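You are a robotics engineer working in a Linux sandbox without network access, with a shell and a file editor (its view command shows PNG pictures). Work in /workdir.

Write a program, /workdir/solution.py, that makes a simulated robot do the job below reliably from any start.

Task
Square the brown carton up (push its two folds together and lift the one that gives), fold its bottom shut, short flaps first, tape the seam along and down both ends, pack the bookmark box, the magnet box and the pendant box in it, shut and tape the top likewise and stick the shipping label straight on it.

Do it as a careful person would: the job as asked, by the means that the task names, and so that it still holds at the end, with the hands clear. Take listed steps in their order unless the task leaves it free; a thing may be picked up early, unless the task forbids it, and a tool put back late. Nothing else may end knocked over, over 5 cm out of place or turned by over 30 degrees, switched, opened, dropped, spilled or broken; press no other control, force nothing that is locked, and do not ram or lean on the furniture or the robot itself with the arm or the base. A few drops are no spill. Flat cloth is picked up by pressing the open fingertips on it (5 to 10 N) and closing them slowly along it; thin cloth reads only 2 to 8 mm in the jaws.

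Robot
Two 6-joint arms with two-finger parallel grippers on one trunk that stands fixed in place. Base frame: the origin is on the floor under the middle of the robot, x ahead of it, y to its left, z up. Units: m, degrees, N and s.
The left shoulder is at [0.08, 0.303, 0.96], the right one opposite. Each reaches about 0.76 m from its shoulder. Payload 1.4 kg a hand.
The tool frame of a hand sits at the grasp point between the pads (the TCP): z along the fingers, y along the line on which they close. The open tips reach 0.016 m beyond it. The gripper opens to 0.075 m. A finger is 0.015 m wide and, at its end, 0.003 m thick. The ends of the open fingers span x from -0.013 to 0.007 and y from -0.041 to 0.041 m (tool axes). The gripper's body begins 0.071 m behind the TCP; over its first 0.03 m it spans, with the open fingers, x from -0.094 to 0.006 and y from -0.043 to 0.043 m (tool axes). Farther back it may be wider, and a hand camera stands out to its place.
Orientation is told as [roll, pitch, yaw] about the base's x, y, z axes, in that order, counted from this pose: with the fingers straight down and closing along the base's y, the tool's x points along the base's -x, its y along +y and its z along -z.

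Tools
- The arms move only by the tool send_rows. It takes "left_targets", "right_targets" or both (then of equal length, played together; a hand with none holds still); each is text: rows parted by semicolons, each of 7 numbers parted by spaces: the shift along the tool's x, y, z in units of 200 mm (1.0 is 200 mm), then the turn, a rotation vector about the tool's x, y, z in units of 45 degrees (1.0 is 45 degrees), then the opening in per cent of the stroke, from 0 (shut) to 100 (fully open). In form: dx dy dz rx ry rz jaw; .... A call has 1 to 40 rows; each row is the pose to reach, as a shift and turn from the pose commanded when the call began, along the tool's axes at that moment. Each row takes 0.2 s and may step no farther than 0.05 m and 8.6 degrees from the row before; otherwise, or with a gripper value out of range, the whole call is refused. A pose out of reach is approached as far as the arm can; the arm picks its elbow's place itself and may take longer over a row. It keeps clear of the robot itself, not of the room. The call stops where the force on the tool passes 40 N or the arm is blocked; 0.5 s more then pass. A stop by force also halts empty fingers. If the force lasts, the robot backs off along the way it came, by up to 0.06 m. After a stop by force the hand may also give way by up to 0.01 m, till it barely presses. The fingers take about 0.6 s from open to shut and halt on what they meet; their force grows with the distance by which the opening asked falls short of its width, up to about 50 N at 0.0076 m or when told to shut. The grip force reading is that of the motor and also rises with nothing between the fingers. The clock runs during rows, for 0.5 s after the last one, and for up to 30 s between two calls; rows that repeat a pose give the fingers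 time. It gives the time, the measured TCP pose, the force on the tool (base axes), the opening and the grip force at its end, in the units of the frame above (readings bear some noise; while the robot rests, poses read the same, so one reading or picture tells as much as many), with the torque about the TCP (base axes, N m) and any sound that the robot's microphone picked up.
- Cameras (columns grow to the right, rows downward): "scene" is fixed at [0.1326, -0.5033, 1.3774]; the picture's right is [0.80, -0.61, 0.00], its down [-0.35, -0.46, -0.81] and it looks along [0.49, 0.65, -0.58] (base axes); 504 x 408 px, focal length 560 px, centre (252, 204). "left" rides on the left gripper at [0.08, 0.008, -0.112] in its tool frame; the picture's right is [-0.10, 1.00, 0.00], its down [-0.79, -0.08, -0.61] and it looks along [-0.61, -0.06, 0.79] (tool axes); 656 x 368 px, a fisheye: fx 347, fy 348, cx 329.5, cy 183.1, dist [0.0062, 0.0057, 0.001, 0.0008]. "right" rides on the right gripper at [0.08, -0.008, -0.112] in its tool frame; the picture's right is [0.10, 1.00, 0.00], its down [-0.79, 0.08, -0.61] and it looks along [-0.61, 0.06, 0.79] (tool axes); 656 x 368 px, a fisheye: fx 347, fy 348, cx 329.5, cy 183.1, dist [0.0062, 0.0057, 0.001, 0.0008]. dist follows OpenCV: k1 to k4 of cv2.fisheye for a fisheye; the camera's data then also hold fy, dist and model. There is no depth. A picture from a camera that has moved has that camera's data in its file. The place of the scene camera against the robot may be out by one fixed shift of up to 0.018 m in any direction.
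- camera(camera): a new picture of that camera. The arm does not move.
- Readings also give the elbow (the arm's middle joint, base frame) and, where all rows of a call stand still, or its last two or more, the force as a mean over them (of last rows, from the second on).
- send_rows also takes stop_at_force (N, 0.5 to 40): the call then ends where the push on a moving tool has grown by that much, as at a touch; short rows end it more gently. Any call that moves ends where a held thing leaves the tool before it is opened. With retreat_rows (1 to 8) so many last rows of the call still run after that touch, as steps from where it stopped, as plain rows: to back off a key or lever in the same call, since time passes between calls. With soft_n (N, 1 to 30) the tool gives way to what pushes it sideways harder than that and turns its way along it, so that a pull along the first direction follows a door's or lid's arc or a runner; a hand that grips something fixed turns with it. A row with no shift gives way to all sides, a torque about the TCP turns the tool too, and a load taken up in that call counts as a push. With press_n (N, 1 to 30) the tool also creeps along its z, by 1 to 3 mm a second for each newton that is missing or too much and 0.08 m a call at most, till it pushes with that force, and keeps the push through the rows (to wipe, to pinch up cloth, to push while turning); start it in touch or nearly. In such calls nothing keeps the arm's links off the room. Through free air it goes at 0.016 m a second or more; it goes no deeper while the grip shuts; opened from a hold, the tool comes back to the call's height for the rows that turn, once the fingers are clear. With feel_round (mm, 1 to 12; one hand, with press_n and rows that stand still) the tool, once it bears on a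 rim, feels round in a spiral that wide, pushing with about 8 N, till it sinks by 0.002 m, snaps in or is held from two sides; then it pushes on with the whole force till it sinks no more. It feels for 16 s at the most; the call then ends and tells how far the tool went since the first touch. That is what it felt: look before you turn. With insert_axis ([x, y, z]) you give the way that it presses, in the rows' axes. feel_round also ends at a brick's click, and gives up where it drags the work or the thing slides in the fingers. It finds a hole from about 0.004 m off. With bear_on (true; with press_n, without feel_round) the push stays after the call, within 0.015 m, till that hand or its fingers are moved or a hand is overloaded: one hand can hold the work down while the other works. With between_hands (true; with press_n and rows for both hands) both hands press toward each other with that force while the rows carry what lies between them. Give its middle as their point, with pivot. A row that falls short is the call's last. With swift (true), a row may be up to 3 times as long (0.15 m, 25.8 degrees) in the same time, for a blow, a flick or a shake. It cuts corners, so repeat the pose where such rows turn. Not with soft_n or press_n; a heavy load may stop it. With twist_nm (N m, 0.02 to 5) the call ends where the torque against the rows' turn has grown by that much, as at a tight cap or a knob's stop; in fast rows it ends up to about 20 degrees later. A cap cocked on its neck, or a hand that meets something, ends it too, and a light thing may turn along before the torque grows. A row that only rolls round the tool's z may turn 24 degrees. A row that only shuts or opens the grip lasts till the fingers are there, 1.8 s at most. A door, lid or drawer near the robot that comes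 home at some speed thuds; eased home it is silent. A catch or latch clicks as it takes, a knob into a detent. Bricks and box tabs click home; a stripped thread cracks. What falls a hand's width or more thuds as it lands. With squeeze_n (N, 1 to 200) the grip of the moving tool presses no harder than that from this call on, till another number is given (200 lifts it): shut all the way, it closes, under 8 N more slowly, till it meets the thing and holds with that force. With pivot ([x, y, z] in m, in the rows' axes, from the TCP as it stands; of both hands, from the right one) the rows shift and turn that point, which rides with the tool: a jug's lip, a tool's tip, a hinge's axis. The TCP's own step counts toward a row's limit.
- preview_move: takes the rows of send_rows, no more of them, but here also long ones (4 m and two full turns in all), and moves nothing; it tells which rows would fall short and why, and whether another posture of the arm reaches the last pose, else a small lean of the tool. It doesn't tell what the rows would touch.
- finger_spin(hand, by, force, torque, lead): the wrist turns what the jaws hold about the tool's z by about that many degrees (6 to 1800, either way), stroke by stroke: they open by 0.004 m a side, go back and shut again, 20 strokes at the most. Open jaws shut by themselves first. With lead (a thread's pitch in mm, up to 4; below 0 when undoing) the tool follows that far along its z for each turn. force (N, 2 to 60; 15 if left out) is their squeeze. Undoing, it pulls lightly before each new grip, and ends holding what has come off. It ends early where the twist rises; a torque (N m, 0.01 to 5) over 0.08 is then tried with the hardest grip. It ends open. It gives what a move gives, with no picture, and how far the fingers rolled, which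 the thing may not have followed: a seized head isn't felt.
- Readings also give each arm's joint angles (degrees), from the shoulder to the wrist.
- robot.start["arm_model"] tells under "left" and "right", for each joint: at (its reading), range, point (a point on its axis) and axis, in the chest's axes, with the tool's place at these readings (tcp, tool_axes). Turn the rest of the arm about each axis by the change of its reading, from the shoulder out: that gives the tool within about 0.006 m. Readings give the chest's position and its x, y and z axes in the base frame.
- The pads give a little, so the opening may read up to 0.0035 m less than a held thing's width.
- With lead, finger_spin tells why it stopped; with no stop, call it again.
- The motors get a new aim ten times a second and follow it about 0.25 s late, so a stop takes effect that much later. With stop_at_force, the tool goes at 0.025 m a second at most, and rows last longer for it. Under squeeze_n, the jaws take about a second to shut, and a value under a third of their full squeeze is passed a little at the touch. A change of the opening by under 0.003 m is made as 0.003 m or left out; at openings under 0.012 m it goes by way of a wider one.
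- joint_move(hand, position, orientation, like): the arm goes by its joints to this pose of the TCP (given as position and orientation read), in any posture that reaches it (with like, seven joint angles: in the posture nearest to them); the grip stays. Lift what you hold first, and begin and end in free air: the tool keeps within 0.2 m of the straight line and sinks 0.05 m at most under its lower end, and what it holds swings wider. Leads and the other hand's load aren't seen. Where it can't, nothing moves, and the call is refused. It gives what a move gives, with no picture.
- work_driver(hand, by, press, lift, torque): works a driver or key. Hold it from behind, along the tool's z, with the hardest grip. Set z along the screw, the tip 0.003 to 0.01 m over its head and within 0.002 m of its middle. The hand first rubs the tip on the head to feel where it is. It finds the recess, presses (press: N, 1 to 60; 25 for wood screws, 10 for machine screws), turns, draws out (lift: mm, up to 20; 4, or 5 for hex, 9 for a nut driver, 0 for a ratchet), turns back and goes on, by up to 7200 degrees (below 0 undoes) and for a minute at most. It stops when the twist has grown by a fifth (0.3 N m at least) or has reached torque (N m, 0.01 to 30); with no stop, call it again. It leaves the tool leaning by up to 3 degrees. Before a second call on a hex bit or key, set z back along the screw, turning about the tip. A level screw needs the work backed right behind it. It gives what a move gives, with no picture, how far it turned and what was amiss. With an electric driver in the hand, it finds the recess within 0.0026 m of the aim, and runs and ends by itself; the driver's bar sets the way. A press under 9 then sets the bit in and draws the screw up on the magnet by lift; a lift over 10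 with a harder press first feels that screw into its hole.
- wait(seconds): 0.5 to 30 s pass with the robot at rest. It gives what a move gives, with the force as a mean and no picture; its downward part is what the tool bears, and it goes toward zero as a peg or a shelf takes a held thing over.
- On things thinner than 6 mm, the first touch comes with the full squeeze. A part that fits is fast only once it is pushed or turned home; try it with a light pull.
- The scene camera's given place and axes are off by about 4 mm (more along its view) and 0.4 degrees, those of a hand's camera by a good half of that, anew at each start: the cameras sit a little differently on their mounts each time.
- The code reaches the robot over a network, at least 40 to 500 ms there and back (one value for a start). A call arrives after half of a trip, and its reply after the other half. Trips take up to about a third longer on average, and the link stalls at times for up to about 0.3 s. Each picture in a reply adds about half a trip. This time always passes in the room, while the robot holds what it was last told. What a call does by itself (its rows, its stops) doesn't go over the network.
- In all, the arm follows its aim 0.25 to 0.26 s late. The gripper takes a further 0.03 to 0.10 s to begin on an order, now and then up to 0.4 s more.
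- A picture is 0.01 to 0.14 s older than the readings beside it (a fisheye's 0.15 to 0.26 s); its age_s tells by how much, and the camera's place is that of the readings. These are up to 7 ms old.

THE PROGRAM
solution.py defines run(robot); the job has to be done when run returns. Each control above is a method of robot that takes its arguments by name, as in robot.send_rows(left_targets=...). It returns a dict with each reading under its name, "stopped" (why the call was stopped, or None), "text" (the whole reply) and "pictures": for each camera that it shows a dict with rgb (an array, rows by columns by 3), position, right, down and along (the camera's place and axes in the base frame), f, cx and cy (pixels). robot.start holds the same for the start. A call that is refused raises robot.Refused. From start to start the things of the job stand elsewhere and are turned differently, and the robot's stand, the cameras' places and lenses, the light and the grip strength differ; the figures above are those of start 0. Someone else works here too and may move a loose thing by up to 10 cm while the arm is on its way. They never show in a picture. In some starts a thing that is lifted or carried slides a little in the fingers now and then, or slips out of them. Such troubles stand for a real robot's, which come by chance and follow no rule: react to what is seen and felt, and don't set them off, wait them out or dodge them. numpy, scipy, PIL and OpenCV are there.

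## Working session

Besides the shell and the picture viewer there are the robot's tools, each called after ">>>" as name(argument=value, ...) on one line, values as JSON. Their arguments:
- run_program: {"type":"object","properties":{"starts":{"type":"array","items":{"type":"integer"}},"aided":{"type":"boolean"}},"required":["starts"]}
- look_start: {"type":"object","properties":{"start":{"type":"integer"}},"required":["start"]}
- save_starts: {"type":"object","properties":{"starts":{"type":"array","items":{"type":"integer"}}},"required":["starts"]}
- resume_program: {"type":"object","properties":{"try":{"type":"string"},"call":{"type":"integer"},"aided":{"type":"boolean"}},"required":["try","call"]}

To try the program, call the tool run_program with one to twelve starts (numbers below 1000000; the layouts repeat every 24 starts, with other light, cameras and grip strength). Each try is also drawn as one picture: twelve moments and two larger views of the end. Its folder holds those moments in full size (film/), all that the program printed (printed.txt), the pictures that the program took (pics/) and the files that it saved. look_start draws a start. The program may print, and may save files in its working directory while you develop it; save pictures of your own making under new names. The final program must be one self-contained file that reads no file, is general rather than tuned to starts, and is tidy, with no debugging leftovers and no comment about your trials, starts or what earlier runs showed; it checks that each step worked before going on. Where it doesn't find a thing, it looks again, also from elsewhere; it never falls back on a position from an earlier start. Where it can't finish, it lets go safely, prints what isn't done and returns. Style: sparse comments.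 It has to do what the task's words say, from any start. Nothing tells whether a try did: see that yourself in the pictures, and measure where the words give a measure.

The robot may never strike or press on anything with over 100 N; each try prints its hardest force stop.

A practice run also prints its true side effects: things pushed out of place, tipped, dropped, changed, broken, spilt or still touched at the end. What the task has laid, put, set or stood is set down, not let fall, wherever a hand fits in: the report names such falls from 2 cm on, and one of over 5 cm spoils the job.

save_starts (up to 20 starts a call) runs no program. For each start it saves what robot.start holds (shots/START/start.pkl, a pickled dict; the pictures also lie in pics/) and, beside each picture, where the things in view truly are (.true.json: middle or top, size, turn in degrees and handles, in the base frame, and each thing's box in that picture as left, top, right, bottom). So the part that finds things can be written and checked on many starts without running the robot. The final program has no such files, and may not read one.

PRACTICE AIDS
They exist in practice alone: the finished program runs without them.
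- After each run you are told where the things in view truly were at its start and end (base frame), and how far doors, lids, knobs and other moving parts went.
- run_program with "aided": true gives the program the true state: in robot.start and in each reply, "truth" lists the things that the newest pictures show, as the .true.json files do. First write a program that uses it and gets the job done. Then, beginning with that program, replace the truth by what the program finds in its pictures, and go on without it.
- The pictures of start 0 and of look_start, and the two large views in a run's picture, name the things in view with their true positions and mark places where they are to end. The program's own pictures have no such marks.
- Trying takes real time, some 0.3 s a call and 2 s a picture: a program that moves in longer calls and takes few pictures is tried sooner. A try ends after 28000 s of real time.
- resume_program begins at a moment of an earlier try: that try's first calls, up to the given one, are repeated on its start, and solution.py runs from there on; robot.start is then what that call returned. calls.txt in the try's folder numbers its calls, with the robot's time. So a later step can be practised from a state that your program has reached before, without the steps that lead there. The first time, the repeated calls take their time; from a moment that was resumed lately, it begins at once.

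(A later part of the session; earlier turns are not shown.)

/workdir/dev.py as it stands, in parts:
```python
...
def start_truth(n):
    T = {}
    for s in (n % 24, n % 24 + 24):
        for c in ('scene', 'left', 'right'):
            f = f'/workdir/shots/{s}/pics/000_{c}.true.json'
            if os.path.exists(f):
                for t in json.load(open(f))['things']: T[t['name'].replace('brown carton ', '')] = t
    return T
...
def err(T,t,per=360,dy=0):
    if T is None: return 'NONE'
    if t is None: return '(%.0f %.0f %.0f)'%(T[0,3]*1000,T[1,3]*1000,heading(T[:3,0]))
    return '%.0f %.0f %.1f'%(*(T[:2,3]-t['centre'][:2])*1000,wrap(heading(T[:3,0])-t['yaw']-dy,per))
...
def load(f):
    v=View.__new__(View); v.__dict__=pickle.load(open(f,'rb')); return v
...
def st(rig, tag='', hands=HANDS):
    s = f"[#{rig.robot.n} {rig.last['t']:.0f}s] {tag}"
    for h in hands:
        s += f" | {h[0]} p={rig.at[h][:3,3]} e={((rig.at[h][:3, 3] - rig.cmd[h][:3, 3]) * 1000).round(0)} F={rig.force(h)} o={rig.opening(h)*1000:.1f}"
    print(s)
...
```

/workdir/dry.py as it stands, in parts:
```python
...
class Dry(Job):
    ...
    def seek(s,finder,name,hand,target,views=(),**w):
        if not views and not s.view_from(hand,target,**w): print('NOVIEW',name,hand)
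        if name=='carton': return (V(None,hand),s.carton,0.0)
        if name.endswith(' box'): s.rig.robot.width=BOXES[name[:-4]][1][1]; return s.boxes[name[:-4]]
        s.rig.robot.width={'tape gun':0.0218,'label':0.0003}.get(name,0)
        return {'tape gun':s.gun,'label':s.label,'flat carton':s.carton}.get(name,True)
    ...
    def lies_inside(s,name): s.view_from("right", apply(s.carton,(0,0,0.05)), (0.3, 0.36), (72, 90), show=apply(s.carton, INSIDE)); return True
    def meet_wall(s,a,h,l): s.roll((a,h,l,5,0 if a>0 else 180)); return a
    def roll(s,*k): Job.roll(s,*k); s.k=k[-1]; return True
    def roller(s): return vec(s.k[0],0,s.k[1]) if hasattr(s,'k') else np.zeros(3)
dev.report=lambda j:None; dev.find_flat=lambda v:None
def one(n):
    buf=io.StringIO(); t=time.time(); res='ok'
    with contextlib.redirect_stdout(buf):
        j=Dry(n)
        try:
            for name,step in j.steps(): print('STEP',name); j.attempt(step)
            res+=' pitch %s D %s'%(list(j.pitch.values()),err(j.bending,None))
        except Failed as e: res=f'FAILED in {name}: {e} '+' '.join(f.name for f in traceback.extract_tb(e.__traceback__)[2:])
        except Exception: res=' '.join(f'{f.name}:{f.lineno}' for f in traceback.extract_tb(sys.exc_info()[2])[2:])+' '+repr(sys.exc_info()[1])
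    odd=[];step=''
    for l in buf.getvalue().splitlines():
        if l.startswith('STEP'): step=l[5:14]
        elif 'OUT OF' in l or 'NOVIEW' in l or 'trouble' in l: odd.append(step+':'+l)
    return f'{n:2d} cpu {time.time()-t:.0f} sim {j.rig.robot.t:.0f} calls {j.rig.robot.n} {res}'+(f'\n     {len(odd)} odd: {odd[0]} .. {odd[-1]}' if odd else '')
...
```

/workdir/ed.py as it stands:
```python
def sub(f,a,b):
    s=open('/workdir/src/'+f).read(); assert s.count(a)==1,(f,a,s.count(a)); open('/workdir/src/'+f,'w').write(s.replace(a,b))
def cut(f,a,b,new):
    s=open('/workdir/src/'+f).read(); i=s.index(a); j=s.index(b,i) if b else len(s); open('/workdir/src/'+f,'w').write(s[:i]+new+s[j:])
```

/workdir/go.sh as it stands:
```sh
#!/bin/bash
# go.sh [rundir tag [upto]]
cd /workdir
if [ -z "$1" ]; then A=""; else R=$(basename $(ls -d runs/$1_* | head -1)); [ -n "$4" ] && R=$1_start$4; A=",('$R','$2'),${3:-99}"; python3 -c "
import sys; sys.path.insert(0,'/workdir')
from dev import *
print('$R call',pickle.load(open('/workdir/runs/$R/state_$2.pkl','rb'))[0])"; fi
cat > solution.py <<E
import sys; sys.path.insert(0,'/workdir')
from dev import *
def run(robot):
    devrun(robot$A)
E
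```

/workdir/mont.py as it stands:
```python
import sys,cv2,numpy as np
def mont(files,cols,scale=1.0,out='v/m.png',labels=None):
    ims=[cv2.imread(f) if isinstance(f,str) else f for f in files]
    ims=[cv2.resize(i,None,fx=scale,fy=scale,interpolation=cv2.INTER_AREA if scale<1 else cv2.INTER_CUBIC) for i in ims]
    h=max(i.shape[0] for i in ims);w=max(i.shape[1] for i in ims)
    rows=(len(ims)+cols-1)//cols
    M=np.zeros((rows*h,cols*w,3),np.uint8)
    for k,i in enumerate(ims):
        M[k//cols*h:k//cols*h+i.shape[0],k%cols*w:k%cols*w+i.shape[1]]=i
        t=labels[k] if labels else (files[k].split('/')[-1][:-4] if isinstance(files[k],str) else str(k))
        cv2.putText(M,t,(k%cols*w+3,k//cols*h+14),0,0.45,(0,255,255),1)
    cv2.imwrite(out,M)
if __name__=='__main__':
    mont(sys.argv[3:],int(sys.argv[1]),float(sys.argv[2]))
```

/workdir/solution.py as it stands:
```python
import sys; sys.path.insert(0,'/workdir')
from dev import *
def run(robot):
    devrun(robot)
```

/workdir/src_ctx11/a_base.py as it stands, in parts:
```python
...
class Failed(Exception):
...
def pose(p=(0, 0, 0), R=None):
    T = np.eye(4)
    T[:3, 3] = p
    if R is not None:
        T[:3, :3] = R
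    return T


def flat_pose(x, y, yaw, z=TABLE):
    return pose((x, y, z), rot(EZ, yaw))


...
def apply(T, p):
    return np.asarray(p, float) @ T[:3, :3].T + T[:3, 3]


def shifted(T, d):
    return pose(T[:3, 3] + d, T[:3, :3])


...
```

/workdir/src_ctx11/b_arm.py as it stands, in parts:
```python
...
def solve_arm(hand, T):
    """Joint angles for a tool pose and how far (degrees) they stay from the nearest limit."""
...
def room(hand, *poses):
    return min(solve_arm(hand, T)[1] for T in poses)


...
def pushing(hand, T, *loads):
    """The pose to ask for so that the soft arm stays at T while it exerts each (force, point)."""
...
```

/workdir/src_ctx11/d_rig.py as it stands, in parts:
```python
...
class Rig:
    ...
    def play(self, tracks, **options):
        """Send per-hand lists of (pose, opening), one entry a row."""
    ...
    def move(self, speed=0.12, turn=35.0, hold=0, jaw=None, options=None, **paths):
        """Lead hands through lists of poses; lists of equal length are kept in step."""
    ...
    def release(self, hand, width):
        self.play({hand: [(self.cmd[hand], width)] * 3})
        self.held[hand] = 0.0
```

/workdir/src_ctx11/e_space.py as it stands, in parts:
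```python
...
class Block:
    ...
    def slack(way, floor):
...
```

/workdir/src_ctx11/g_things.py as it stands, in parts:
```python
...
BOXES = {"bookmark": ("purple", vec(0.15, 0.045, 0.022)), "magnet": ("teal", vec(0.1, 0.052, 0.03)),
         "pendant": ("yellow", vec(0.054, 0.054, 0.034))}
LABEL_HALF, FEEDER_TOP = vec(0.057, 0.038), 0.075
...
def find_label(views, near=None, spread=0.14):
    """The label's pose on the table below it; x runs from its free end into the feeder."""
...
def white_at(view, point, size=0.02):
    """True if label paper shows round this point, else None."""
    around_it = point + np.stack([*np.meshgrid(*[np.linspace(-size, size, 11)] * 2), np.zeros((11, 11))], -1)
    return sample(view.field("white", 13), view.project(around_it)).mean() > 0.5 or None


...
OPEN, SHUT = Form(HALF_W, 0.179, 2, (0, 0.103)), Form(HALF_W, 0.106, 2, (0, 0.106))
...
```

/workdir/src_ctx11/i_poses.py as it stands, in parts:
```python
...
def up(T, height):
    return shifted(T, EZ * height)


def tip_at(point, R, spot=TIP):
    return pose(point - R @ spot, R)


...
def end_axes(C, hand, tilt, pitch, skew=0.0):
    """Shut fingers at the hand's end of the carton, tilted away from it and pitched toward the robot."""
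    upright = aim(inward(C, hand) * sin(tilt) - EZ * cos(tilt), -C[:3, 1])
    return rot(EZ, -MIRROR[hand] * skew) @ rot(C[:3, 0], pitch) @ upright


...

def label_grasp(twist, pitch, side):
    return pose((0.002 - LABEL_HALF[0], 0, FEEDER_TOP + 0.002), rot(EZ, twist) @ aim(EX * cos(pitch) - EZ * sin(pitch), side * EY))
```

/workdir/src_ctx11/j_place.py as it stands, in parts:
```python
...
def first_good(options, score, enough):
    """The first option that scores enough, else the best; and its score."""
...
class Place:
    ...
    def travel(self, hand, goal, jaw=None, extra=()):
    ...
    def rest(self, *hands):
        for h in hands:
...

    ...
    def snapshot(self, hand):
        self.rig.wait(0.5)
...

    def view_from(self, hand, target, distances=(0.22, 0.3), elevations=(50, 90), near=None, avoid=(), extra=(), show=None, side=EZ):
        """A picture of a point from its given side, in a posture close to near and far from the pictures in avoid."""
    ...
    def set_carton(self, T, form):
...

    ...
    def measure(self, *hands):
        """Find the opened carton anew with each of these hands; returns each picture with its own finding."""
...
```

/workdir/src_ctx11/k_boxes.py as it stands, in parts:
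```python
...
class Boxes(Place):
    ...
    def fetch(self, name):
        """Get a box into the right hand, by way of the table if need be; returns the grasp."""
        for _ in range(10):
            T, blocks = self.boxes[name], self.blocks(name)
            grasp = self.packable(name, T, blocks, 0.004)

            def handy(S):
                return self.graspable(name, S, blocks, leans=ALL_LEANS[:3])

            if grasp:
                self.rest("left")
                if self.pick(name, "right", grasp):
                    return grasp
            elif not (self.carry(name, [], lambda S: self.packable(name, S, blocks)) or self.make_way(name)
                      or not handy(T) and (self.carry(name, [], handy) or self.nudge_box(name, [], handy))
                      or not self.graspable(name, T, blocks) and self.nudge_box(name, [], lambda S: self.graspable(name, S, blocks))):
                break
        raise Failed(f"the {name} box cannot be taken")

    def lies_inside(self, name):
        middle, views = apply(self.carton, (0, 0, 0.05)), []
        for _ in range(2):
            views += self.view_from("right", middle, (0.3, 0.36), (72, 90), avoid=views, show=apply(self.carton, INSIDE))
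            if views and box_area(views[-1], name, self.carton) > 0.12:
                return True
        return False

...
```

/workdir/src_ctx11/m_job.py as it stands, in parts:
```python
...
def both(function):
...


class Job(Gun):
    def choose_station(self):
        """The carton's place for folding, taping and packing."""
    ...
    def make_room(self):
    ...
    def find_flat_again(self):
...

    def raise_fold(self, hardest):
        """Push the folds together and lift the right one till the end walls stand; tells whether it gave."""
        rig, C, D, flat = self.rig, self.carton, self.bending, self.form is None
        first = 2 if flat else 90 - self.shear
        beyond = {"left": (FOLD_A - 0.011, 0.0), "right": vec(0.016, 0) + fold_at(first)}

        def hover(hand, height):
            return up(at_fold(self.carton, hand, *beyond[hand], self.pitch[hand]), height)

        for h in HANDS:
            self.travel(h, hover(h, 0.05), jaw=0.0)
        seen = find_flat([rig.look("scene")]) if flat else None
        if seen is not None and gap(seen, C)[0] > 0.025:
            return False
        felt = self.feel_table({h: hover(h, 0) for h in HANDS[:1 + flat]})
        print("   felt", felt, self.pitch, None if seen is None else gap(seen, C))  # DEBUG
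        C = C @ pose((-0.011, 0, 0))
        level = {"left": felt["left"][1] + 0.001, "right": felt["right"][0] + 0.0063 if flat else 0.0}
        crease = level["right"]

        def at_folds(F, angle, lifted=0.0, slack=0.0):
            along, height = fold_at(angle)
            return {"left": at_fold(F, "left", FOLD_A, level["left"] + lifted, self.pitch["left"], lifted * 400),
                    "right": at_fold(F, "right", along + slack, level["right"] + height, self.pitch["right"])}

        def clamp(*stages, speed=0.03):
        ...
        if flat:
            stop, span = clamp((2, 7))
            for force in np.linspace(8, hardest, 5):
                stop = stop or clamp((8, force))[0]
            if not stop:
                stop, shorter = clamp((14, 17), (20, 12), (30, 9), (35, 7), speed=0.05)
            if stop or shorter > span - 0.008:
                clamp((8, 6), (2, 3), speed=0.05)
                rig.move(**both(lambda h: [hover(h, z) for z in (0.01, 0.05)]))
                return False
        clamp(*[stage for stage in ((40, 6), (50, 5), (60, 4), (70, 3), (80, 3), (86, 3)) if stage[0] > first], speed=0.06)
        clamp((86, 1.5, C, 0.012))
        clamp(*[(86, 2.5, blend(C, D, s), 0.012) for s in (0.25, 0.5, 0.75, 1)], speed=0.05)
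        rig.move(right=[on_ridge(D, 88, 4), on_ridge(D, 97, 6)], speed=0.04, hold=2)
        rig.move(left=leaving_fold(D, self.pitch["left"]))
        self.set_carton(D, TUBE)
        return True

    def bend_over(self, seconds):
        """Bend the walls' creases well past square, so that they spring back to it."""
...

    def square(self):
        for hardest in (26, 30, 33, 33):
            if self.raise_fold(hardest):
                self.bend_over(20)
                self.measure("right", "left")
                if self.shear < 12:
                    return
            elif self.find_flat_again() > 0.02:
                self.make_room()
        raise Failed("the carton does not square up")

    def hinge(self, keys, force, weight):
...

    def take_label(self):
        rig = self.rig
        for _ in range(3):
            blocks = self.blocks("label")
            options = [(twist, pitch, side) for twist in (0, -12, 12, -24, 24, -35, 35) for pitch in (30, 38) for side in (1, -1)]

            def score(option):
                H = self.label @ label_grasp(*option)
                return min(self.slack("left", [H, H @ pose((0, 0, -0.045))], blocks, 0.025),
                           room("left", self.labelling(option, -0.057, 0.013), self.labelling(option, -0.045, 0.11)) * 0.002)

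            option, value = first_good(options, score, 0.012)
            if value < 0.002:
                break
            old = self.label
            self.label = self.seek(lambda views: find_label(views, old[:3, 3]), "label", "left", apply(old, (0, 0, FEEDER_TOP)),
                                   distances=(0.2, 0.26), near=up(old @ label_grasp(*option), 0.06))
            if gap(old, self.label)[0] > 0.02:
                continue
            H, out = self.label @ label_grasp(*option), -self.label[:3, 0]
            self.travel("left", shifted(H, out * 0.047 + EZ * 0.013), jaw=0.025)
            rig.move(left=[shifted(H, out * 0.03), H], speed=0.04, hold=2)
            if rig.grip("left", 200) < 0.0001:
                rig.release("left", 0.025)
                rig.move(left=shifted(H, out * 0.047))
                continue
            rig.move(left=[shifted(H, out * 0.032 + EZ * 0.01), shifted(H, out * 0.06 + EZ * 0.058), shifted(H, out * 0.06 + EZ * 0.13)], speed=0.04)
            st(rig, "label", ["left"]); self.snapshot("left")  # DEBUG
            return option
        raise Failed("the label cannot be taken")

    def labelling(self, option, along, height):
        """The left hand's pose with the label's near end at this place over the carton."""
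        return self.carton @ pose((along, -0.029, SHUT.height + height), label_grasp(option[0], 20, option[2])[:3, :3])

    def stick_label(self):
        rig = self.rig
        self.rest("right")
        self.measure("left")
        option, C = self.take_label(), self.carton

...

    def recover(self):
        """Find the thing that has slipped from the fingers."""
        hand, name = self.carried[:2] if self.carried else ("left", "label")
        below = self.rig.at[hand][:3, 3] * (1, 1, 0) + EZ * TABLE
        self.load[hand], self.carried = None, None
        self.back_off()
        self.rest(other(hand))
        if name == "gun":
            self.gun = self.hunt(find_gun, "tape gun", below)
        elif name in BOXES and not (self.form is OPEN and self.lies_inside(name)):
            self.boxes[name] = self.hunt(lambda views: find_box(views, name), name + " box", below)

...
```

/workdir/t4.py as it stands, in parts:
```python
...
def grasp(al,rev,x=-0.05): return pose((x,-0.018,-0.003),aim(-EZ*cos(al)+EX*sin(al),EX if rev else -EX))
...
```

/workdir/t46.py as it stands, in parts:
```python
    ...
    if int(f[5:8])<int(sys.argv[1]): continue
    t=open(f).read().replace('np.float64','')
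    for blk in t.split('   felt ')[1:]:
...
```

```bash
cd /workdir && sed -n '/^-- 2 /,$p' runs/064_start32/log.txt | grep -v "box \|fit " | sed 's/np.float64//g; s/  */ /g' | cut -c1-210 | head -90; python3 mont.py 2 1 runs/064_start32/pics/259_left.png runs/064_start32/pics/262_left.png runs/064_start32/pics/267_right.png runs/064_start32/pics/270_right.png
```

```text
-- 2 squaring the carton up 11:18:33
 felt {'left': ((-0.003002114653084753), (-0.004999999999999997)), 'right': ((-0.005771855918452307), (-0.008599999999999997))} {'left': 20, 'right': 20} None
[#122 225s] (2, 0) | l p=[0.326 0.032 0.754] e=[-1. 0. 1.] F=[-2.7 2.4 5.9] o=0.0 | r p=[ 0.468 -0.333 0.757] e=[ 0. -1. -2.] F=[ 1.2 -1.3 -0.4] o=0.0
 lW=2
[#124 227s] (2, 7) | l p=[0.331 0.028 0.758] e=[-10. 21. -15.] F=[-2.1 4.5 0.5] o=0.0 | r p=[ 0.463 -0.327 0.758] e=[ 12. -16. -6.] F=[ 3.4 -5.8 -0.8] o=0.0
 lW=2
[#126 229s] (8, (8.0)) | l p=[0.331 0.027 0.758] e=[-11. 23. -17.] F=[-2.1 4.7 0.3] o=0.0 | r p=[ 0.465 -0.326 0.773] e=[ 16. -19. -8.] F=[ 1.8 -7. -1. ] o=0.0
 lW=2
[#128 232s] (8, (12.5)) | l p=[0.333 0.026 0.759] e=[-17. 37. -31.] F=[-2.5 9.5 0.1] o=0.0 | r p=[ 0.463 -0.325 0.775] e=[ 25. -30. -11.] F=[ 2.5 -9.8 1.2] o=0.0
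 lW=2
[#130 234s] (8, (17.0)) | l p=[0.334 0.026 0.76 ] e=[-23. 50. -46.] F=[-5.8 15.1 1. ] o=0.0 | r p=[ 0.462 -0.324 0.773] e=[ 33. -40. -18.] F=[ 5.4 -15.1 -0.2] o=0.0
 lW=2
[#132 236s] (8, (21.5)) | l p=[0.335 0.025 0.761] e=[-28. 62. -62.] F=[-6.7 18. -1. ] o=0.0 | r p=[ 0.462 -0.323 0.773] e=[ 42. -50. -24.] F=[ 5.2 -17.5 2. ] o=0.0
 lW=2
[#134 239s] (8, (26.0)) | l p=[0.337 0.024 0.762] e=[-31. 73. -78.] F=[-6.6 22.3 -3.1] o=0.0 | r p=[ 0.459 -0.321 0.773] e=[ 49. -58. -32.] F=[ 5.8 -21.2 0.9] o=0.0
 lW=2
[#136 242s] (35, 7) | l p=[0.332 0.03 0.757] e=[ -9. 21. -15.] F=[-2.7 7.1 2.6] o=0.0 | r p=[ 0.465 -0.313 0.836] e=[ 23. -24. -7.] F=[ 2.8 -9.8 0.9] o=0.0
 lW=2
[#138 246s] (2, 3) | l p=[0.331 0.028 0.757] e=[-2. 7. -4.] F=[-2.8 2.1 0.2] o=0.0 | r p=[ 0.464 -0.33 0.759] e=[ 3. -7. -2.] F=[ 1.5 -1.7 -0.6] o=0.0
 lW=2
 felt {'left': ((-0.0029139426876177987), (-0.004999999999999997)), 'right': ((-0.005303629015302125), (-0.007399999999999996))} {'left': 20, 'right': 20} None
[#167 283s] (2, 0) | l p=[0.325 0.042 0.754] e=[-1. 0. 1.] F=[-2.2 3.1 6.5] o=0.0 | r p=[ 0.46 -0.326 0.758] e=[-0. -1. -3.] F=[ 2.2 -1.2 -0.2] o=0.0
 lW=2
[#169 286s] (2, 7) | l p=[0.329 0.037 0.758] e=[-10. 19. -14.] F=[-2.5 6.1 -0.2] o=0.0 | r p=[ 0.456 -0.32 0.761] e=[ 12. -16. -5.] F=[ 0.4 -3.8 0.2] o=0.0
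 lW=2
[#171 288s] (8, (8.0)) | l p=[0.33 0.037 0.758] e=[-12. 22. -17.] F=[-2.2 7.5 0.9] o=0.0 | r p=[ 0.457 -0.319 0.774] e=[ 15. -18. -9.] F=[ 3.1 -6.8 -1. ] o=0.0
 lW=2
[#173 290s] (8, (13.5)) | l p=[0.332 0.037 0.759] e=[-18. 39. -33.] F=[-3.7 11.7 0.3] o=0.0 | r p=[ 0.454 -0.317 0.776] e=[ 24. -31. -13.] F=[ 3.1 -11.6 1.4] o=0.0
 lW=8
[#175 293s] (8, (19.0)) | l p=[0.335 0.035 0.761] e=[-23. 55. -50.] F=[-5.4 16.3 -0.3] o=0.0 | r p=[ 0.453 -0.316 0.775] e=[ 35. -44. -20.] F=[ 6.1 -16.8 1. ] o=0.0
 lW=8
[#177 295s] (8, (24.5)) | l p=[0.336 0.034 0.763] e=[-28. 68. -69.] F=[-6.6 23.2 -2.5] o=0.0 | r p=[ 0.451 -0.314 0.775] e=[ 44. -55. -29.] F=[ 5.9 -20.4 1.2] o=0.0
 lW=8
 !#179 {'stopped in row 7 (left hand)': 'the arm was blocked; the commanded pose is now the measured one', 'stopped': 'stopped in row 7 (left hand): the arm was blocked; the commanded pose is now the measure
[#179 298s] (8, (30.0)) | l p=[0.332 0.043 0.758] e=[0. 0. 0.] F=[-0.4 1.2 0.8] o=0.0 | r p=[ 0.458 -0.322 0.772] e=[0. 0. 0.] F=[ 0.6 -0.5 0.9] o=0.0
 lW=2
[#181 300s] (2, 3) | l p=[0.338 0.021 0.769] e=[ 6. -10. 8.] F=[-1.2 1.3 2.4] o=0.0 | r p=[ 0.445 -0.305 0.768] e=[-8. 11. 5.] F=[0.1 0.1 0.2] o=0.0
 lW=2
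 felt {'right': ((-0.0051493157926334465), (-0.009799999999999996)), 'left': ((-0.003987712413178857), (-0.010999999999999996))} {'left': 20, 'right': 20} None
[#213 342s] (2, 0) | l p=[0.332 0.041 0.753] e=[ 5. -10. 6.] F=[-1.4 2. 5.9] o=0.0 | r p=[ 0.455 -0.32 0.758] e=[-0. -3. -1.] F=[ 2.2 -6.3 0.1] o=0.0
 lW=2
[#215 344s] (2, 7) | l p=[0.335 0.041 0.755] e=[ -5. 13. -10.] F=[-4.4 9.2 2.5] o=0.0 | r p=[ 0.455 -0.317 0.759] e=[ 15. -19. -5.] F=[ 3.8 -10.1 0.3] o=0.0
 lW=2
[#217 346s] (8, (8.0)) | l p=[0.335 0.041 0.755] e=[ -7. 16. -13.] F=[-4.3 10.6 5.6] o=0.0 | r p=[ 0.455 -0.317 0.772] e=[ 18. -23. -7.] F=[ 4.2 -10.1 -1.1] o=0.0
 lW=2
[#219 349s] (8, (14.25)) | l p=[0.336 0.04 0.756] e=[-16. 34. -32.] F=[-7.4 18.2 4.5] o=0.0 | r p=[ 0.453 -0.315 0.774] e=[ 29. -37. -12.] F=[ 5.1 -16.8 0.4] o=0.0
 lW=2
[#221 351s] (8, (20.5)) | l p=[0.34 0.04 0.758] e=[-20. 53. -52.] F=[-4.6 19.5 0.9] o=0.0 | r p=[ 0.448 -0.312 0.774] e=[ 38. -50. -20.] F=[ 3.5 -20.5 1.7] o=0.0
 lW=8
[#223 354s] (8, (26.75)) | l p=[0.344 0.042 0.759] e=[-23. 71. -73.] F=[-5.3 26.1 -0.7] o=0.0 | r p=[ 0.442 -0.309 0.774] e=[ 44. -61. -30.] F=[ 5.8 -25.4 2.5] o=0.0
 lW=8
 !#225 {'stopped in row 4 (left hand)': 'the arm was blocked; the commanded pose is now the measured one', 'stopped': 'stopped in row 4 (left hand): the arm was blocked; the commanded pose is now the measure
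[#225 356s] (8, (33.0)) | l p=[0.34 0.049 0.755] e=[0. 0. 0.] F=[-0.9 1.8 0.4] o=0.0 | r p=[ 0.449 -0.316 0.771] e=[0. 0. 0.] F=[ 1. -2.4 1.3] o=0.0
 lW=5
[#227 358s] (2, 3) | l p=[0.338 0.047 0.754] e=[ 5. 6. -0.] F=[-1.9 6. 5.1] o=0.0 | r p=[ 0.451 -0.314 0.761] e=[ 2. -5. 1.] F=[ 0.7 -6. 0.6] o=0.0
 lW=3
 !#237 {'heard': 'thud'}
Traceback (most recent call last):
 File "/workdir/dev.py", line 93, in devrun
 File "/workdir/src/m_job.py", line 399, in attempt
 File "/workdir/src/m_job.py", line 176, in square
dev.Failed: the carton does not square up
[#578 1232s] END | l p=[0.367 0.282 1.032] e=[-0. 4. -2.] F=[1.2 1. 0.7] o=0.0 | r p=[ 0.414 -0.137 0.93 ] e=[ 1. 0. 12.] F=[-2.2 -0.2 0.2] o=0.0
 flat 68 9 -42.3 lW=22 | b -14 19 2.5 | m -12 15 2.7 | p 12 20 2.0 | gun 17 23 2.3
```

View /workdir/v/m.png

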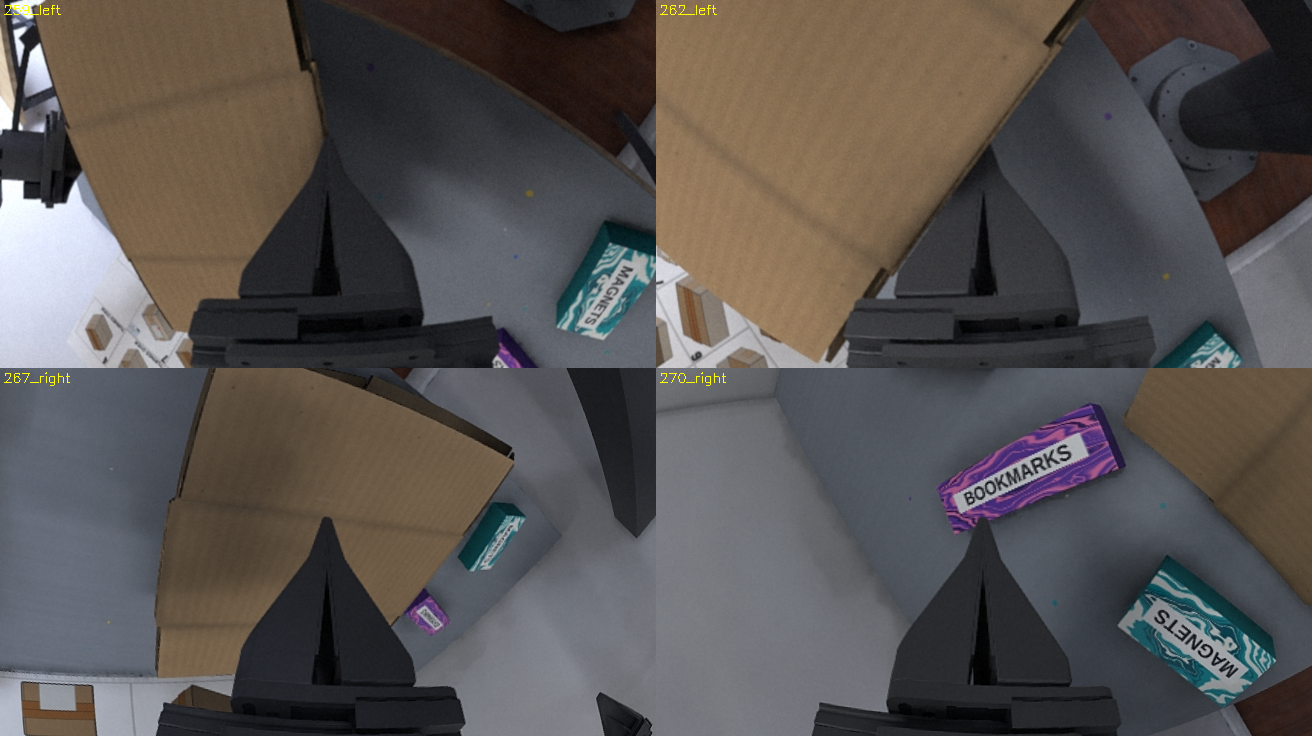

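```bash
cd /workdir && cat > /tmp/e.py <<'E'
from ed import *
sub('m_job.py','def raise_fold(self, hardest):','def raise_fold(self, hardest, rise):')
sub('m_job.py','felt["right"][0] + 0.0063 if flat','felt["right"][0] + 0.0063 + rise if flat')
sub('m_job.py','''                rig.move(**both(lambda h: [hover(h, z) for z in (0.01, 0.05)]))
                return False''','''                rig.move(**both(lambda h: [hover(h, z) for z in (0.01, 0.05)]))
                self.set_carton(self.carton, TUBE)
                return False''')
cut('m_job.py','    def square(self):','        raise Failed("the carton does not square up")','''    def square(self):
        for hardest, rise in ((26, 0), (26, 0.0015), (22, -0.001), (26, 0.0025), (28, 0), (26, 0.001)):
            if self.raise_fold(hardest, rise):
                self.bend_over(20)
            if self.form is TUBE:
                self.measure("right", "left")
                if self.shear < 12:
                    return
            if self.shear > 78 and self.find_flat_again() > 0.02:
                self.make_room()
''')
sub('k_boxes.py','self.carton) > 0.12','self.carton) > 0.17')
E
python3 /tmp/e.py; sed -i 's/def meet_wall(s,a,h,l): s.roll((a,h,l,5,/def meet_wall(s,a,h,l,f): s.roll((a,h,l,f,/' dry.py
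for s in 36 30 25; do ls runs/064_start$s/pics | grep left | sort -n | tail -2 | tr '\n' ' '; done; python3 mont.py 3 0.7 $(for s in 36 30 25; do echo runs/064_start$s/pics/$(ls runs/064_start$s/pics | grep left.png | sort -n | tail -1); done)
```

```text
596_left.json 596_left.png 680_left.json 680_left.png 563_left.json 563_left.png 
```

View /workdir/v/m.png

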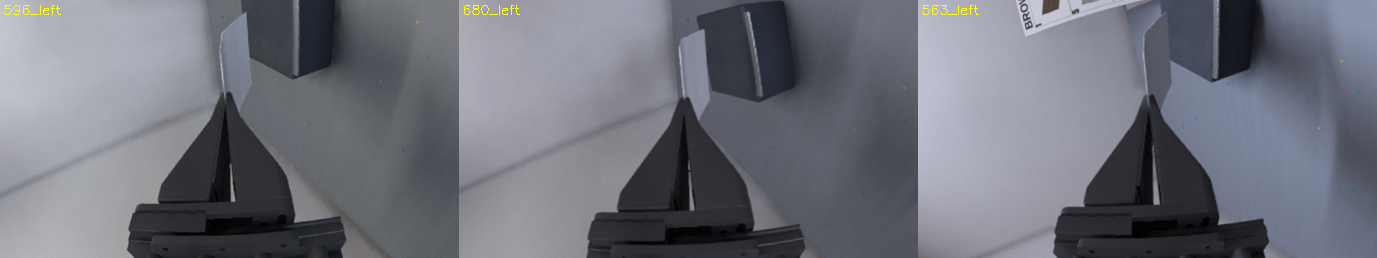

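```bash
cd /workdir && cat t43.py | head -30; cat > t51.py <<'E'
from dry import *
def lab(j,hand,option,along,height):
    flip=flat_pose(0,0,0 if hand=='left' else 180,0)
    return j.carton@pose((0,-0.029,SHUT.height))@flip@pose((along,0,height),label_grasp(option[0],20,option[2])[:3,:3])
for n in range(24):
    j=Dry(n)
    with contextlib.redirect_stdout(io.StringIO()):
        try: j.choose_station()
        except Failed: j.station=flat_pose(0.45,-0.13,-89)
    j.set_carton(j.station,SHUT); j.boxes={}
    out=[]
    for hand in HANDS:
        blocks=j.blocks('label')
        options=[(t,p,s) for t in (0,-12,12,-24,24,-35,35) for p in (30,38) for s in (1,-1)]
        def score(o):
            H=j.label@label_grasp(*o); out_=-j.label[:3,0]
            return min(j.slack(hand,[H,H@pose((0,0,-0.045)),shifted(H,out_*0.06+EZ*0.13)],blocks,0.025),room(hand,*[lab(j,hand,o,a,z) for a,z in ((-0.057,0.013),(-0.045,0.11),(-0.14,0.07))])*0.002)
        o,v=first_good(options,score,0.012); out.append(f'{hand} {o} {v*1000:.0f}')
    print(n,err(j.label,None),out,'edge',err(j.edge,None))
E
python3 t51.py
```

```text
from dry import *
for n in range(24):
    j=Dry(n)
    try: j.choose_station()
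    except Failed: j.station=flat_pose(0.43,-0.13,-89)
    j.boxes={}; j.set_carton(j.station,SHUT)
    blocks=j.blocks('label'); res=[]
    for option in [(twist, pitch, side) for twist in (0, -12, 12, -24, 24, -35, 35) for pitch in (30, 38) for side in (1, -1)]:
        H=j.label@label_grasp(*option)
        res.append((min(j.slack("left", [H, H @ pose((0, 0, -0.045))], blocks, 0.025),room("left", j.labelling(option, -0.057, 0.013), j.labelling(option, -0.045, 0.11)) * 0.002),option,room('left',H),room('left',H@pose((0,0,-0.045))),room("left", j.labelling(option, -0.057, 0.013), j.labelling(option, -0.045, 0.11))))
    ok=[r for r in res if r[0]>=0.012]; b=ok[0] if ok else max(res)
    print(n,err(j.label,None),'wall %.2f'%j.wall,'%.3f'%b[0],b[1],np.round(b[2:],0))
0 (638 317 2) ['left (0, 30, -1) 49', 'right (24, 30, 1) -85'] edge (307 94 2)
1 (540 128 -20) ['left (0, 30, -1) 50', 'right (24, 30, -1) -49'] edge (226 -144 -2)
2 (649 108 -11) ['left (0, 30, -1) 47', 'right (0, 30, 1) -32'] edge (264 -178 2)
3 (563 77 35) ['left (-24, 30, -1) -20', 'right (-35, 30, 1) -1'] edge (263 -109 0)
4 (649 190 15) ['left (0, 30, -1) 14', 'right (-12, 30, 1) -1'] edge (316 -154 0)
5 (643 242 3) ['left (0, 30, -1) 48', 'right (12, 30, 1) -50'] edge (272 -41 2)
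6 (728 212 23) ['left (-12, 30, -1) 28', 'right (0, 30, 1) -64'] edge (357 -75 0)
7 (593 274 3) ['left (0, 30, -1) 35', 'right (12, 30, 1) -50'] edge (309 -99 -2)
8 (641 85 27) ['left (-24, 38, -1) 7', 'right (-12, 38, 1) 2'] edge (259 -185 2)
9 (685 110 0) ['left (0, 30, -1) 27', 'right (-12, 30, 1) -25'] edge (368 -242 0)
10 (540 227 -23) ['left (12, 30, 1) 15', 'right (35, 30, -1) -79'] edge (265 -185 2)
11 (585 160 0) ['left (0, 30, -1) 36', 'right (0, 30, 1) -20'] edge (273 -130 0)
12 (585 210 0) ['left (0, 30, -1) 46', 'right (0, 30, 1) -26'] edge (265 -80 0)
13 (595 138 -3) ['left (0, 30, -1) 38', 'right (0, 30, 1) -25'] edge (266 -242 0)
14 (558 91 -23) ['left (0, 30, -1) 52', 'right (12, 30, -1) -44'] edge (249 -172 2)
15 (525 185 5) ['left (0, 30, -1) 24', 'right (0, 30, 1) -22'] edge (222 -168 0)
16 (657 132 -13) ['left (0, 30, -1) 47', 'right (0, 30, 1) -41'] edge (312 -130 0)
17 (611 96 -7) ['left (0, 30, -1) 36', 'right (0, 30, 1) -26'] edge (260 -191 -2)
18 (591 194 -3) ['left (0, 30, -1) 49', 'right (0, 30, 1) -32'] edge (277 -178 2)
19 (585 210 0) ['left (0, 30, -1) 46', 'right (0, 30, 1) -26'] edge (277 -80 0)
20 (635 210 0) ['left (0, 30, -1) 48', 'right (0, 30, 1) -34'] edge (308 -78 0)
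21 (534 174 12) ['left (-12, 30, -1) 29', 'right (0, 30, 1) -15'] edge (216 -138 0)
22 (633 -336 -45) ['left (12, 30, -1) -77', 'right (0, 30, 1) -33'] edge (200 -317 -44)
23 (681 124 -23) ['left (0, 30, -1) 43', 'right (12, 30, 1) -55'] edge (324 -208 -2)
```

```bash
cd /workdir && python3 mont.py 3 0.9 shots/22/pics/000_scene.png shots/22/pics/000_left.png shots/22/pics/000_right.png shots/3/pics/000_scene.png shots/3/pics/000_left.png shots/3/pics/000_right.png; python3 - <<'E'
from dev import *
for n in (22,3):
    print(n)
    for k,t in start_truth(n).items():
        if 'flap' not in k and 'wall' not in k: print('  ',k,t.get('centre') or t.get('top'),t.get('size'),t.get('yaw'))
    s=pickle.load(open(f'shots/{n}/start.pkl','rb')); print(s['chest position'],s['chest axes'],s['left_position'],s['right_position'])
E
```

```text
22
   brown carton [0.375, -0.382, 0.742] [0.22, 0.101, 0.004] -135.0
   bookmark box [0.544, -0.112, 0.751] [0.15, 0.045, 0.022] 131.0
   inside [0.343, -0.35, 0.818] [0.208, 0.138] -135.0
   magnet box [0.453, -0.155, 0.755] [0.1, 0.052, 0.03] 74.0
   pendant box [0.489, -0.544, 0.757] [0.054, 0.054, 0.034] -113.0
   shipping label [0.633, -0.336, 0.815] [0.076, 0.114, 0.0] -135.0
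   red tape gun [0.119, -0.707, 0.769] [0.307, 0.125, 0.058] -43.0
[-0.0001, -0.0001, 0.9599] [[1.0, 0.0002, 0.0], [-0.0002, 1.0, 0.0], [0.0, 0.0, 1.0]] [0.2739, -0.0028, 0.9556] [0.1581, -0.5386, 1.0099]
3
   brown carton [0.396, -0.034, 0.742] [0.22, 0.101, 0.004] -89.0
   bookmark box [0.454, 0.222, 0.751] [0.15, 0.045, 0.022] 93.0
   inside [0.352, -0.035, 0.818] [0.208, 0.138] -89.0
   magnet box [0.348, 0.168, 0.755] [0.1, 0.052, 0.03] 49.0
   pendant box [0.577, -0.185, 0.757] [0.054, 0.054, 0.034] 68.0
   shipping label [0.563, 0.077, 0.815] [0.076, 0.114, 0.0] -55.0
[0.0, -0.0, 0.96] [[1.0, -0.0002, 0.0], [0.0002, 1.0, 0.0], [0.0, 0.0, 1.0]] [0.3095, 0.1246, 1.0084] [0.3169, -0.1078, 0.9556]
```

View /workdir/v/m.png

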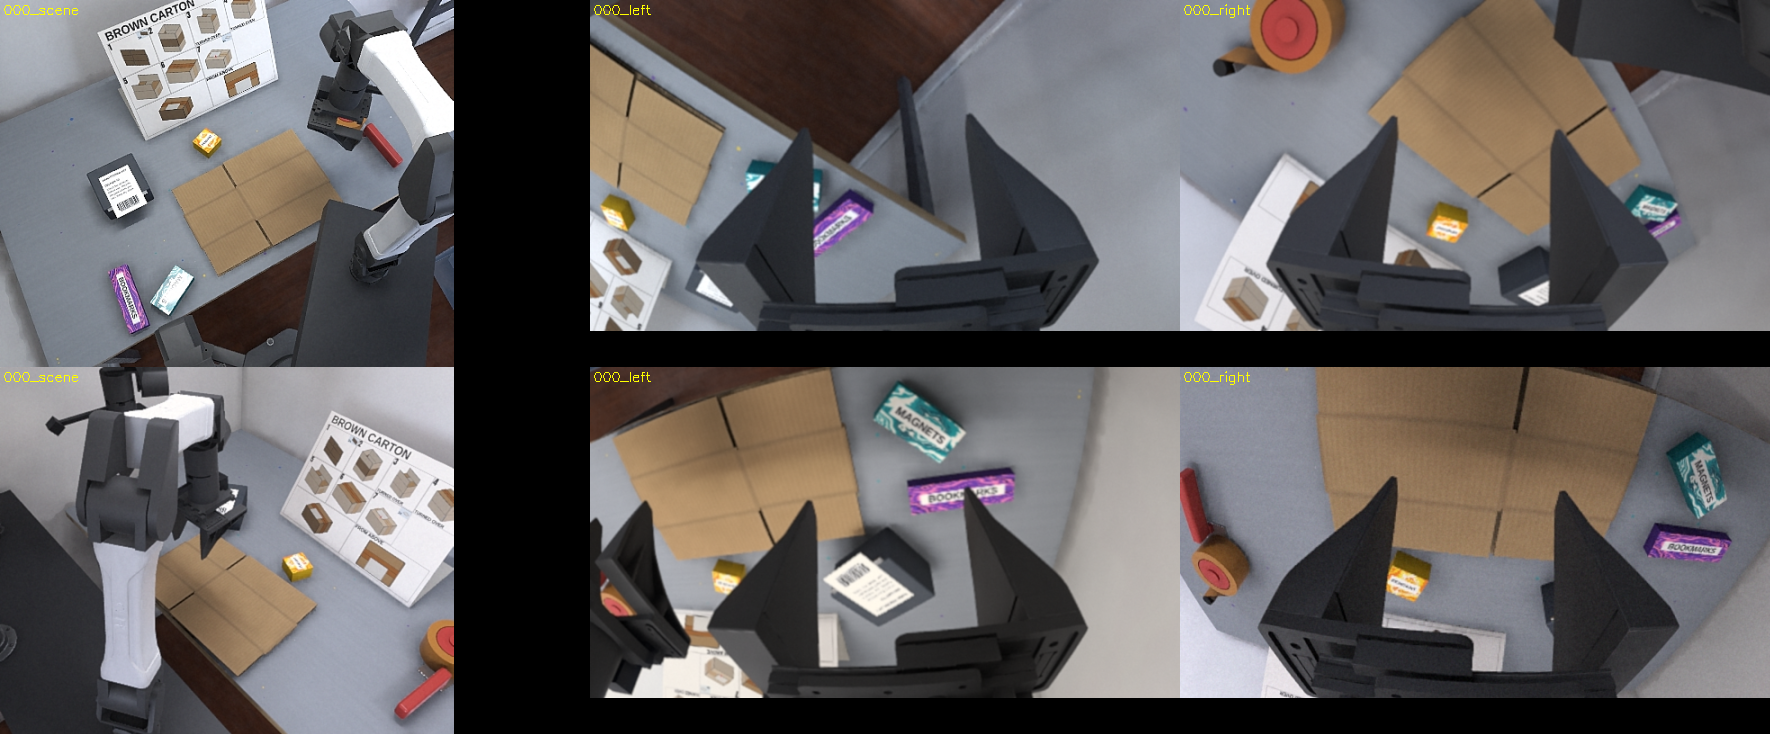

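```bash
cd /workdir && cat > t52.py <<'E'
from dry import *
for n in (3,8,15):
    j=Dry(n); j.choose_station(); j.set_carton(j.station,SHUT); j.boxes={}
    blocks=j.blocks('label'); print(n,err(j.station,None))
    res=[]
    for o in [(t,p,s) for t in range(-50,25,5) for p in (15,22,30,38,45) for s in (1,-1)]:
        H=j.label@label_grasp(*o); out=-j.label[:3,0]
        P=[H,shifted(H,out*0.047+EZ*0.013),shifted(H,out*0.06+EZ*0.058),shifted(H,out*0.06+EZ*0.13)]
        Lb=[j.labelling(o,a,z) for a,z in ((-0.057,0.013),(-0.045,0.11),(-0.14,0.07))]
        res.append((min(room('left',*P),room('left',*Lb)),o,[round(room('left',T)) for T in P+Lb],round(j.slack('left',P,blocks,0.025)*1000),solve_arm('left',P[1])[0].round(),solve_arm('left',Lb[0])[0].round()))
    for r in sorted(res,key=lambda r:-r[0])[:7]: print('  ',*r[1:])
E
python3 t52.py
```

```text
3 (430 -130 -89)
   (-25, 15, -1) [11, 7, 5, 5, 19, 19, 16] -21 [ 46.  47. 126. -57. 144. 111.] [29. 63. 62. 41. 21. 15.]
   (-20, 15, -1) [7, 1, -1, -1, 20, 21, 18] -2 [ 48.  47. 123. -49. 149. 117.] [29. 57. 75. 22. 22. 27.]
   (-25, 22, -1) [5, -1, -2, -2, 19, 19, 16] -5 [ 46.  41. 125. -41. 140. 119.] [29. 63. 62. 41. 21. 15.]
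   (0, 15, 1) [15, 13, 13, 12, 4, 5, -7] -44 [ 53.  72.  54.  45. 165.  -9.] [  37.   36.  128.  -43.   42. -114.]
   (0, 22, 1) [21, 20, 20, 9, 4, 5, -7] -37 [ 52.  70.  53.  49. 158.  -8.] [  37.   36.  128.  -43.   42. -114.]
   (0, 30, 1) [27, 23, 18, 2, 4, 5, -7] -35 [ 51.  68.  52.  53. 150.  -8.] [  37.   36.  128.  -43.   42. -114.]
   (-25, 30, -1) [-1, -7, -9, -9, 19, 19, 16] -18 [ 44.  37. 122. -24. 135. 125.] [29. 63. 62. 41. 21. 15.]
8 (430 -130 -89)
   (-25, 15, -1) [19, 17, 17, 17, 19, 19, 16] -21 [ 34.  51. 119. -62. 125. 101.] [29. 63. 62. 41. 21. 15.]
   (-20, 15, -1) [17, 14, 14, 14, 20, 21, 18] -21 [ 36.  51. 117. -58. 131. 104.] [29. 57. 75. 22. 22. 27.]
   (-25, 22, -1) [16, 13, 12, 12, 19, 19, 16] -8 [ 34.  46. 118. -47. 123. 105.] [29. 63. 62. 41. 21. 15.]
   (-15, 15, -1) [14, 11, 10, 10, 23, 24, 19] -21 [ 38.  51. 115. -54. 138. 107.] [29. 53. 86.  6. 25. 38.]
   (-20, 22, -1) [12, 9, 8, 8, 20, 21, 18] -8 [ 35.  46. 116. -43. 129. 109.] [29. 57. 75. 22. 22. 27.]
   (-25, 30, -1) [12, 9, 8, 8, 19, 19, 16] 6 [ 33.  42. 114. -31. 120. 109.] [29. 63. 62. 41. 21. 15.]
   (-10, 15, -1) [10, 7, 5, 5, 26, 27, 20] -16 [ 39.  52. 112. -48. 144. 111.] [29. 50. 94. -7. 28. 47.]
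15 (420 -150 -89)
   (-10, 45, -1) [23, 20, 20, 20, 28, 29, 22] 39 [ 16.  13. 150. -28.  97.  98.] [ 32.  50.  94. -11.  30.  51.]
   (-15, 38, -1) [28, 20, 20, 25, 24, 25, 20] 39 [ 13.  17. 155. -44.  93.  92.] [32. 53. 87.  1. 26. 43.]
   (-15, 45, -1) [28, 25, 25, 25, 24, 25, 20] 50 [ 13.  13. 150. -28.  92.  92.] [32. 53. 87.  1. 26. 43.]
   (-10, 38, -1) [23, 20, 19, 20, 28, 29, 22] 39 [ 16.  17. 155. -44.  99.  97.] [ 32.  50.  94. -11.  30.  51.]
   (-20, 38, -1) [32, 21, 20, 29, 22, 22, 18] 41 [ 11.  18. 154. -44.  87.  87.] [32. 56. 77. 15. 24. 33.]
   (-20, 45, -1) [32, 26, 27, 30, 22, 22, 18] 53 [ 11.  14. 149. -28.  87.  87.] [32. 56. 77. 15. 24. 33.]
   (-25, 38, -1) [33, 22, 22, 31, 19, 20, 18] 44 [  8.  18. 153. -42.  81.  83.] [32. 62. 65. 33. 21. 22.]
```

```bash
cd /workdir && cat > /tmp/e.py <<'E'
from ed import *
cut('i_poses.py','def label_grasp(',None,'''def label_grasp(twist, side, pitch, roll=0.0):
    R = rot(EZ, twist) @ aim(EX * cos(pitch) - EZ * sin(pitch), side * EY) @ rot(EZ, roll)
    return pose((0.002 - LABEL_HALF[0], 0, FEEDER_TOP + 0.002), R)


def peeling(label, *grasp):
    """The left hand's poses: before the label's free end, on it, and on the way out and up."""
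    keys = ((0.047, 0.013), (0.03, 0), (0, 0), (0.032, 0.01), (0.06, 0.058), (0.06, 0.13))
    return [label @ pose((-out, 0, height)) @ label_grasp(*grasp) for out, height in keys]


def laying(C, twist, side):
    """Its poses as it lays the label on the near flap, and as it leaves."""
    keys = ((-0.045, 0.11), (-0.043, 0.067), (-0.05, 0.042), (-0.057, 0.015), (-0.09, 0.022), (-0.14, 0.07))
    return [C @ pose(LABEL_PLACE + (along, 0, height), label_grasp(twist, side, 20)[:3, :3]) for along, height in keys]
''')
sub('i_poses.py','def label_grasp(','LABEL_PLACE = vec(0, -0.029, SHUT.height)\n\n\ndef label_grasp(')
cut('m_job.py','    def take_label(self):','    def recover(self):','''    def take_label(self):
        """Peel the label off its feeder with the left hand; returns the poses for laying it."""
        rig, blocks = self.rig, self.blocks("label")
        grasps = [(twist, side, pitch, roll) for roll in (0, -8, 8, -15, 15) for twist in (0, -12, 12, -24, 24, -32, 32)
                  for pitch in (30, 38) for side in (-1, 1)]

        def score(grasp):
            return min(self.slack("left", peeling(self.label, *grasp), blocks, 0.025), room("left", *laying(self.carton, *grasp[:2])) * 0.002)

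        for _ in range(3):
            old, (grasp, value) = self.label, first_good(grasps, score, 0.01)
            if value < 0:
                break
            self.label = self.seek(lambda views: find_label(views, old[:3, 3]), "label", "left", apply(old, (0, 0, FEEDER_TOP)),
                                   distances=(0.2, 0.26), near=up(old @ label_grasp(*grasp), 0.06))
            if gap(old, self.label)[0] < 0.02 and score(grasp) > min(value, 0.004) - 0.002:
                way = peeling(self.label, *grasp)
                self.travel("left", way[0], jaw=0.025)
                rig.move(left=way[1:3], speed=0.04, hold=2)
                rig.release("left", 0.0)
                rig.move(left=way[3:], speed=0.04)
                st(rig, f"label {grasp} {value:.3f}", ["left"]); self.snapshot("left")  # DEBUG
                return laying(self.carton, *grasp[:2])
        raise Failed("the label cannot be taken")

    def lay_label(self):
        rig, C, way = self.rig, self.carton, self.take_label()

        def dab(along, across, height, force=0.0):
            point = apply(C, LABEL_PLACE + (along, across, height))
            return pushing("right", tip_at(point, end_axes(C, "right", 25, 8)), (-EZ * force, point))

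        self.travel("right", dab(0.14, 0, 0.07), jaw=0.0)
        self.load["left"] = np.array([(x, 0, z, 0.025) for x in (-0.02, 0.02) for z in (0.03, 0.07, 0.1)])
        self.travel("left", way[0])
        self.load["left"] = None
        rig.move(left=way[1:4], speed=0.03, hold=2)
        rig.move(right=[dab(0.03, 0, 0.025), dab(0.03, 0, 0.003), dab(0.03, 0, 0, 5)], speed=0.05, hold=2)
        rig.release("left", 0.008)
        rig.move(left=way[4:], speed=0.04)
        self.rest("left")
        dabs = [dab(0.03, 0, 0.01)]
        for along, across in ((0, 0), (-0.04, 0.02), (-0.04, -0.02), (0, -0.02), (0.042, -0.02), (0.042, 0.02), (0, 0.02)):
            dabs += [dab(along, across, 0.008), dab(along, across, 0, 6), dab(along, across, 0, 6), dab(along, across, 0.008)]
        rig.move(right=dabs + [dab(0.08, 0, 0.06)], speed=0.05)

    def stick_label(self):
        for _ in range(3):
            self.rest("right")
            self.measure("left")
            self.lay_label()
            middle, views = apply(self.carton, LABEL_PLACE), []
            for _ in range(2):
                views += self.view_from("right", middle, elevations=(65, 90), avoid=views)
                if views and white_at(views[-1], middle):
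                    return
        raise Failed("the label does not stay on the carton")

''')
sub('m_job.py','''                rig.release("left", 0.0)
''','''                rig.play({"left": [(way[2], 0.0)] * 7}, squeeze_n=200)
''')
sub('m_job.py','hand, name = self.carried[:2] if self.carried else ("left", "label")','hand, name = self.carried[:2]')
sub('m_job.py','elif name in BOXES and not (','elif not (')
sub('g_things.py','"""True if label paper shows round this point, else None."""','"""Whether label paper shows round this point."""')
sub('g_things.py','.mean() > 0.5 or None','.mean() > 0.5')
E
python3 /tmp/e.py; sed -i 's/^dev.report=lambda j:None;/dev.white_at=lambda *a:True; dev.report=lambda j:None;/' dry.py; sed -i "s/elif 'OUT OF' in l or/elif 'label (' in l: res+=' '+l.split('label')[1].split('|')[0]\n        elif 'OUT OF' in l or/" dry.py; time python3 dry.py > dry.out 2>&1; cut -c1-200 dry.out
```

```text
Still running in the background as job /tmp/bash_jobs.1000/51eb477d4878 (pid 12277).
```

```bash
cd /workdir && cat > build.py <<'E'
import glob, ast, re, builtins
parts=[''.join(l for l in open(f) if '# DEBUG' not in l).strip('\n') for f in sorted(glob.glob('/workdir/src/*.py'))]
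head='"""Square up, shut, tape, pack and label a carton with two arms."""\n'
text=head+'\n\n\n'.join(parts)+'\n'
tree=ast.parse(text)
open('/workdir/solution.py','w').write(text)
names=[n.id for n in ast.walk(tree) if isinstance(n,ast.Name) and isinstance(n.ctx,ast.Load)]+[n.attr for n in ast.walk(tree) if isinstance(n,ast.Attribute) and isinstance(n.ctx,ast.Load)]
defined=[n.name for n in ast.walk(tree) if isinstance(n,(ast.FunctionDef,ast.ClassDef))]+[n.id for n in ast.walk(tree) if isinstance(n,ast.Name) and isinstance(n.ctx,ast.Store)]+[n.attr for n in ast.walk(tree) if isinstance(n,ast.Attribute) and isinstance(n.ctx,ast.Store)]
print('unused',sorted(set(defined)-set(names)-{'_','run','__init__'}))
args=[n.arg for n in ast.walk(tree) if isinstance(n,ast.arg)]+[n.name for n in ast.walk(tree) if isinstance(n,ast.ExceptHandler)]+[a.asname or a.name for n in ast.walk(tree) if isinstance(n,(ast.Import,ast.ImportFrom)) for a in n.names]
print('undefined',sorted({n.id for n in ast.walk(tree) if isinstance(n,ast.Name)}-set(defined)-set(args)-set(dir(builtins))))
for f in ast.walk(tree):
    if isinstance(f,ast.FunctionDef):
        st={n.id for n in ast.walk(f) if isinstance(n,ast.Name) and isinstance(n.ctx,ast.Store)}|{a.arg for a in f.args.args}
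        ld={n.id for n in ast.walk(f) if isinstance(n,ast.Name) and isinstance(n.ctx,ast.Load)}
        if st-ld-{'_','self'}: print('  local unused',f.name,st-ld-{'_','self'})
print(text.count('\n'),'lines; longest',max(map(len,text.splitlines())))
E
python3 build.py; ./go.sh
```

```text
unused ['joints', 'to_rpy']
undefined []
  local unused survey {'attempt'}
2322 lines; longest 145
```

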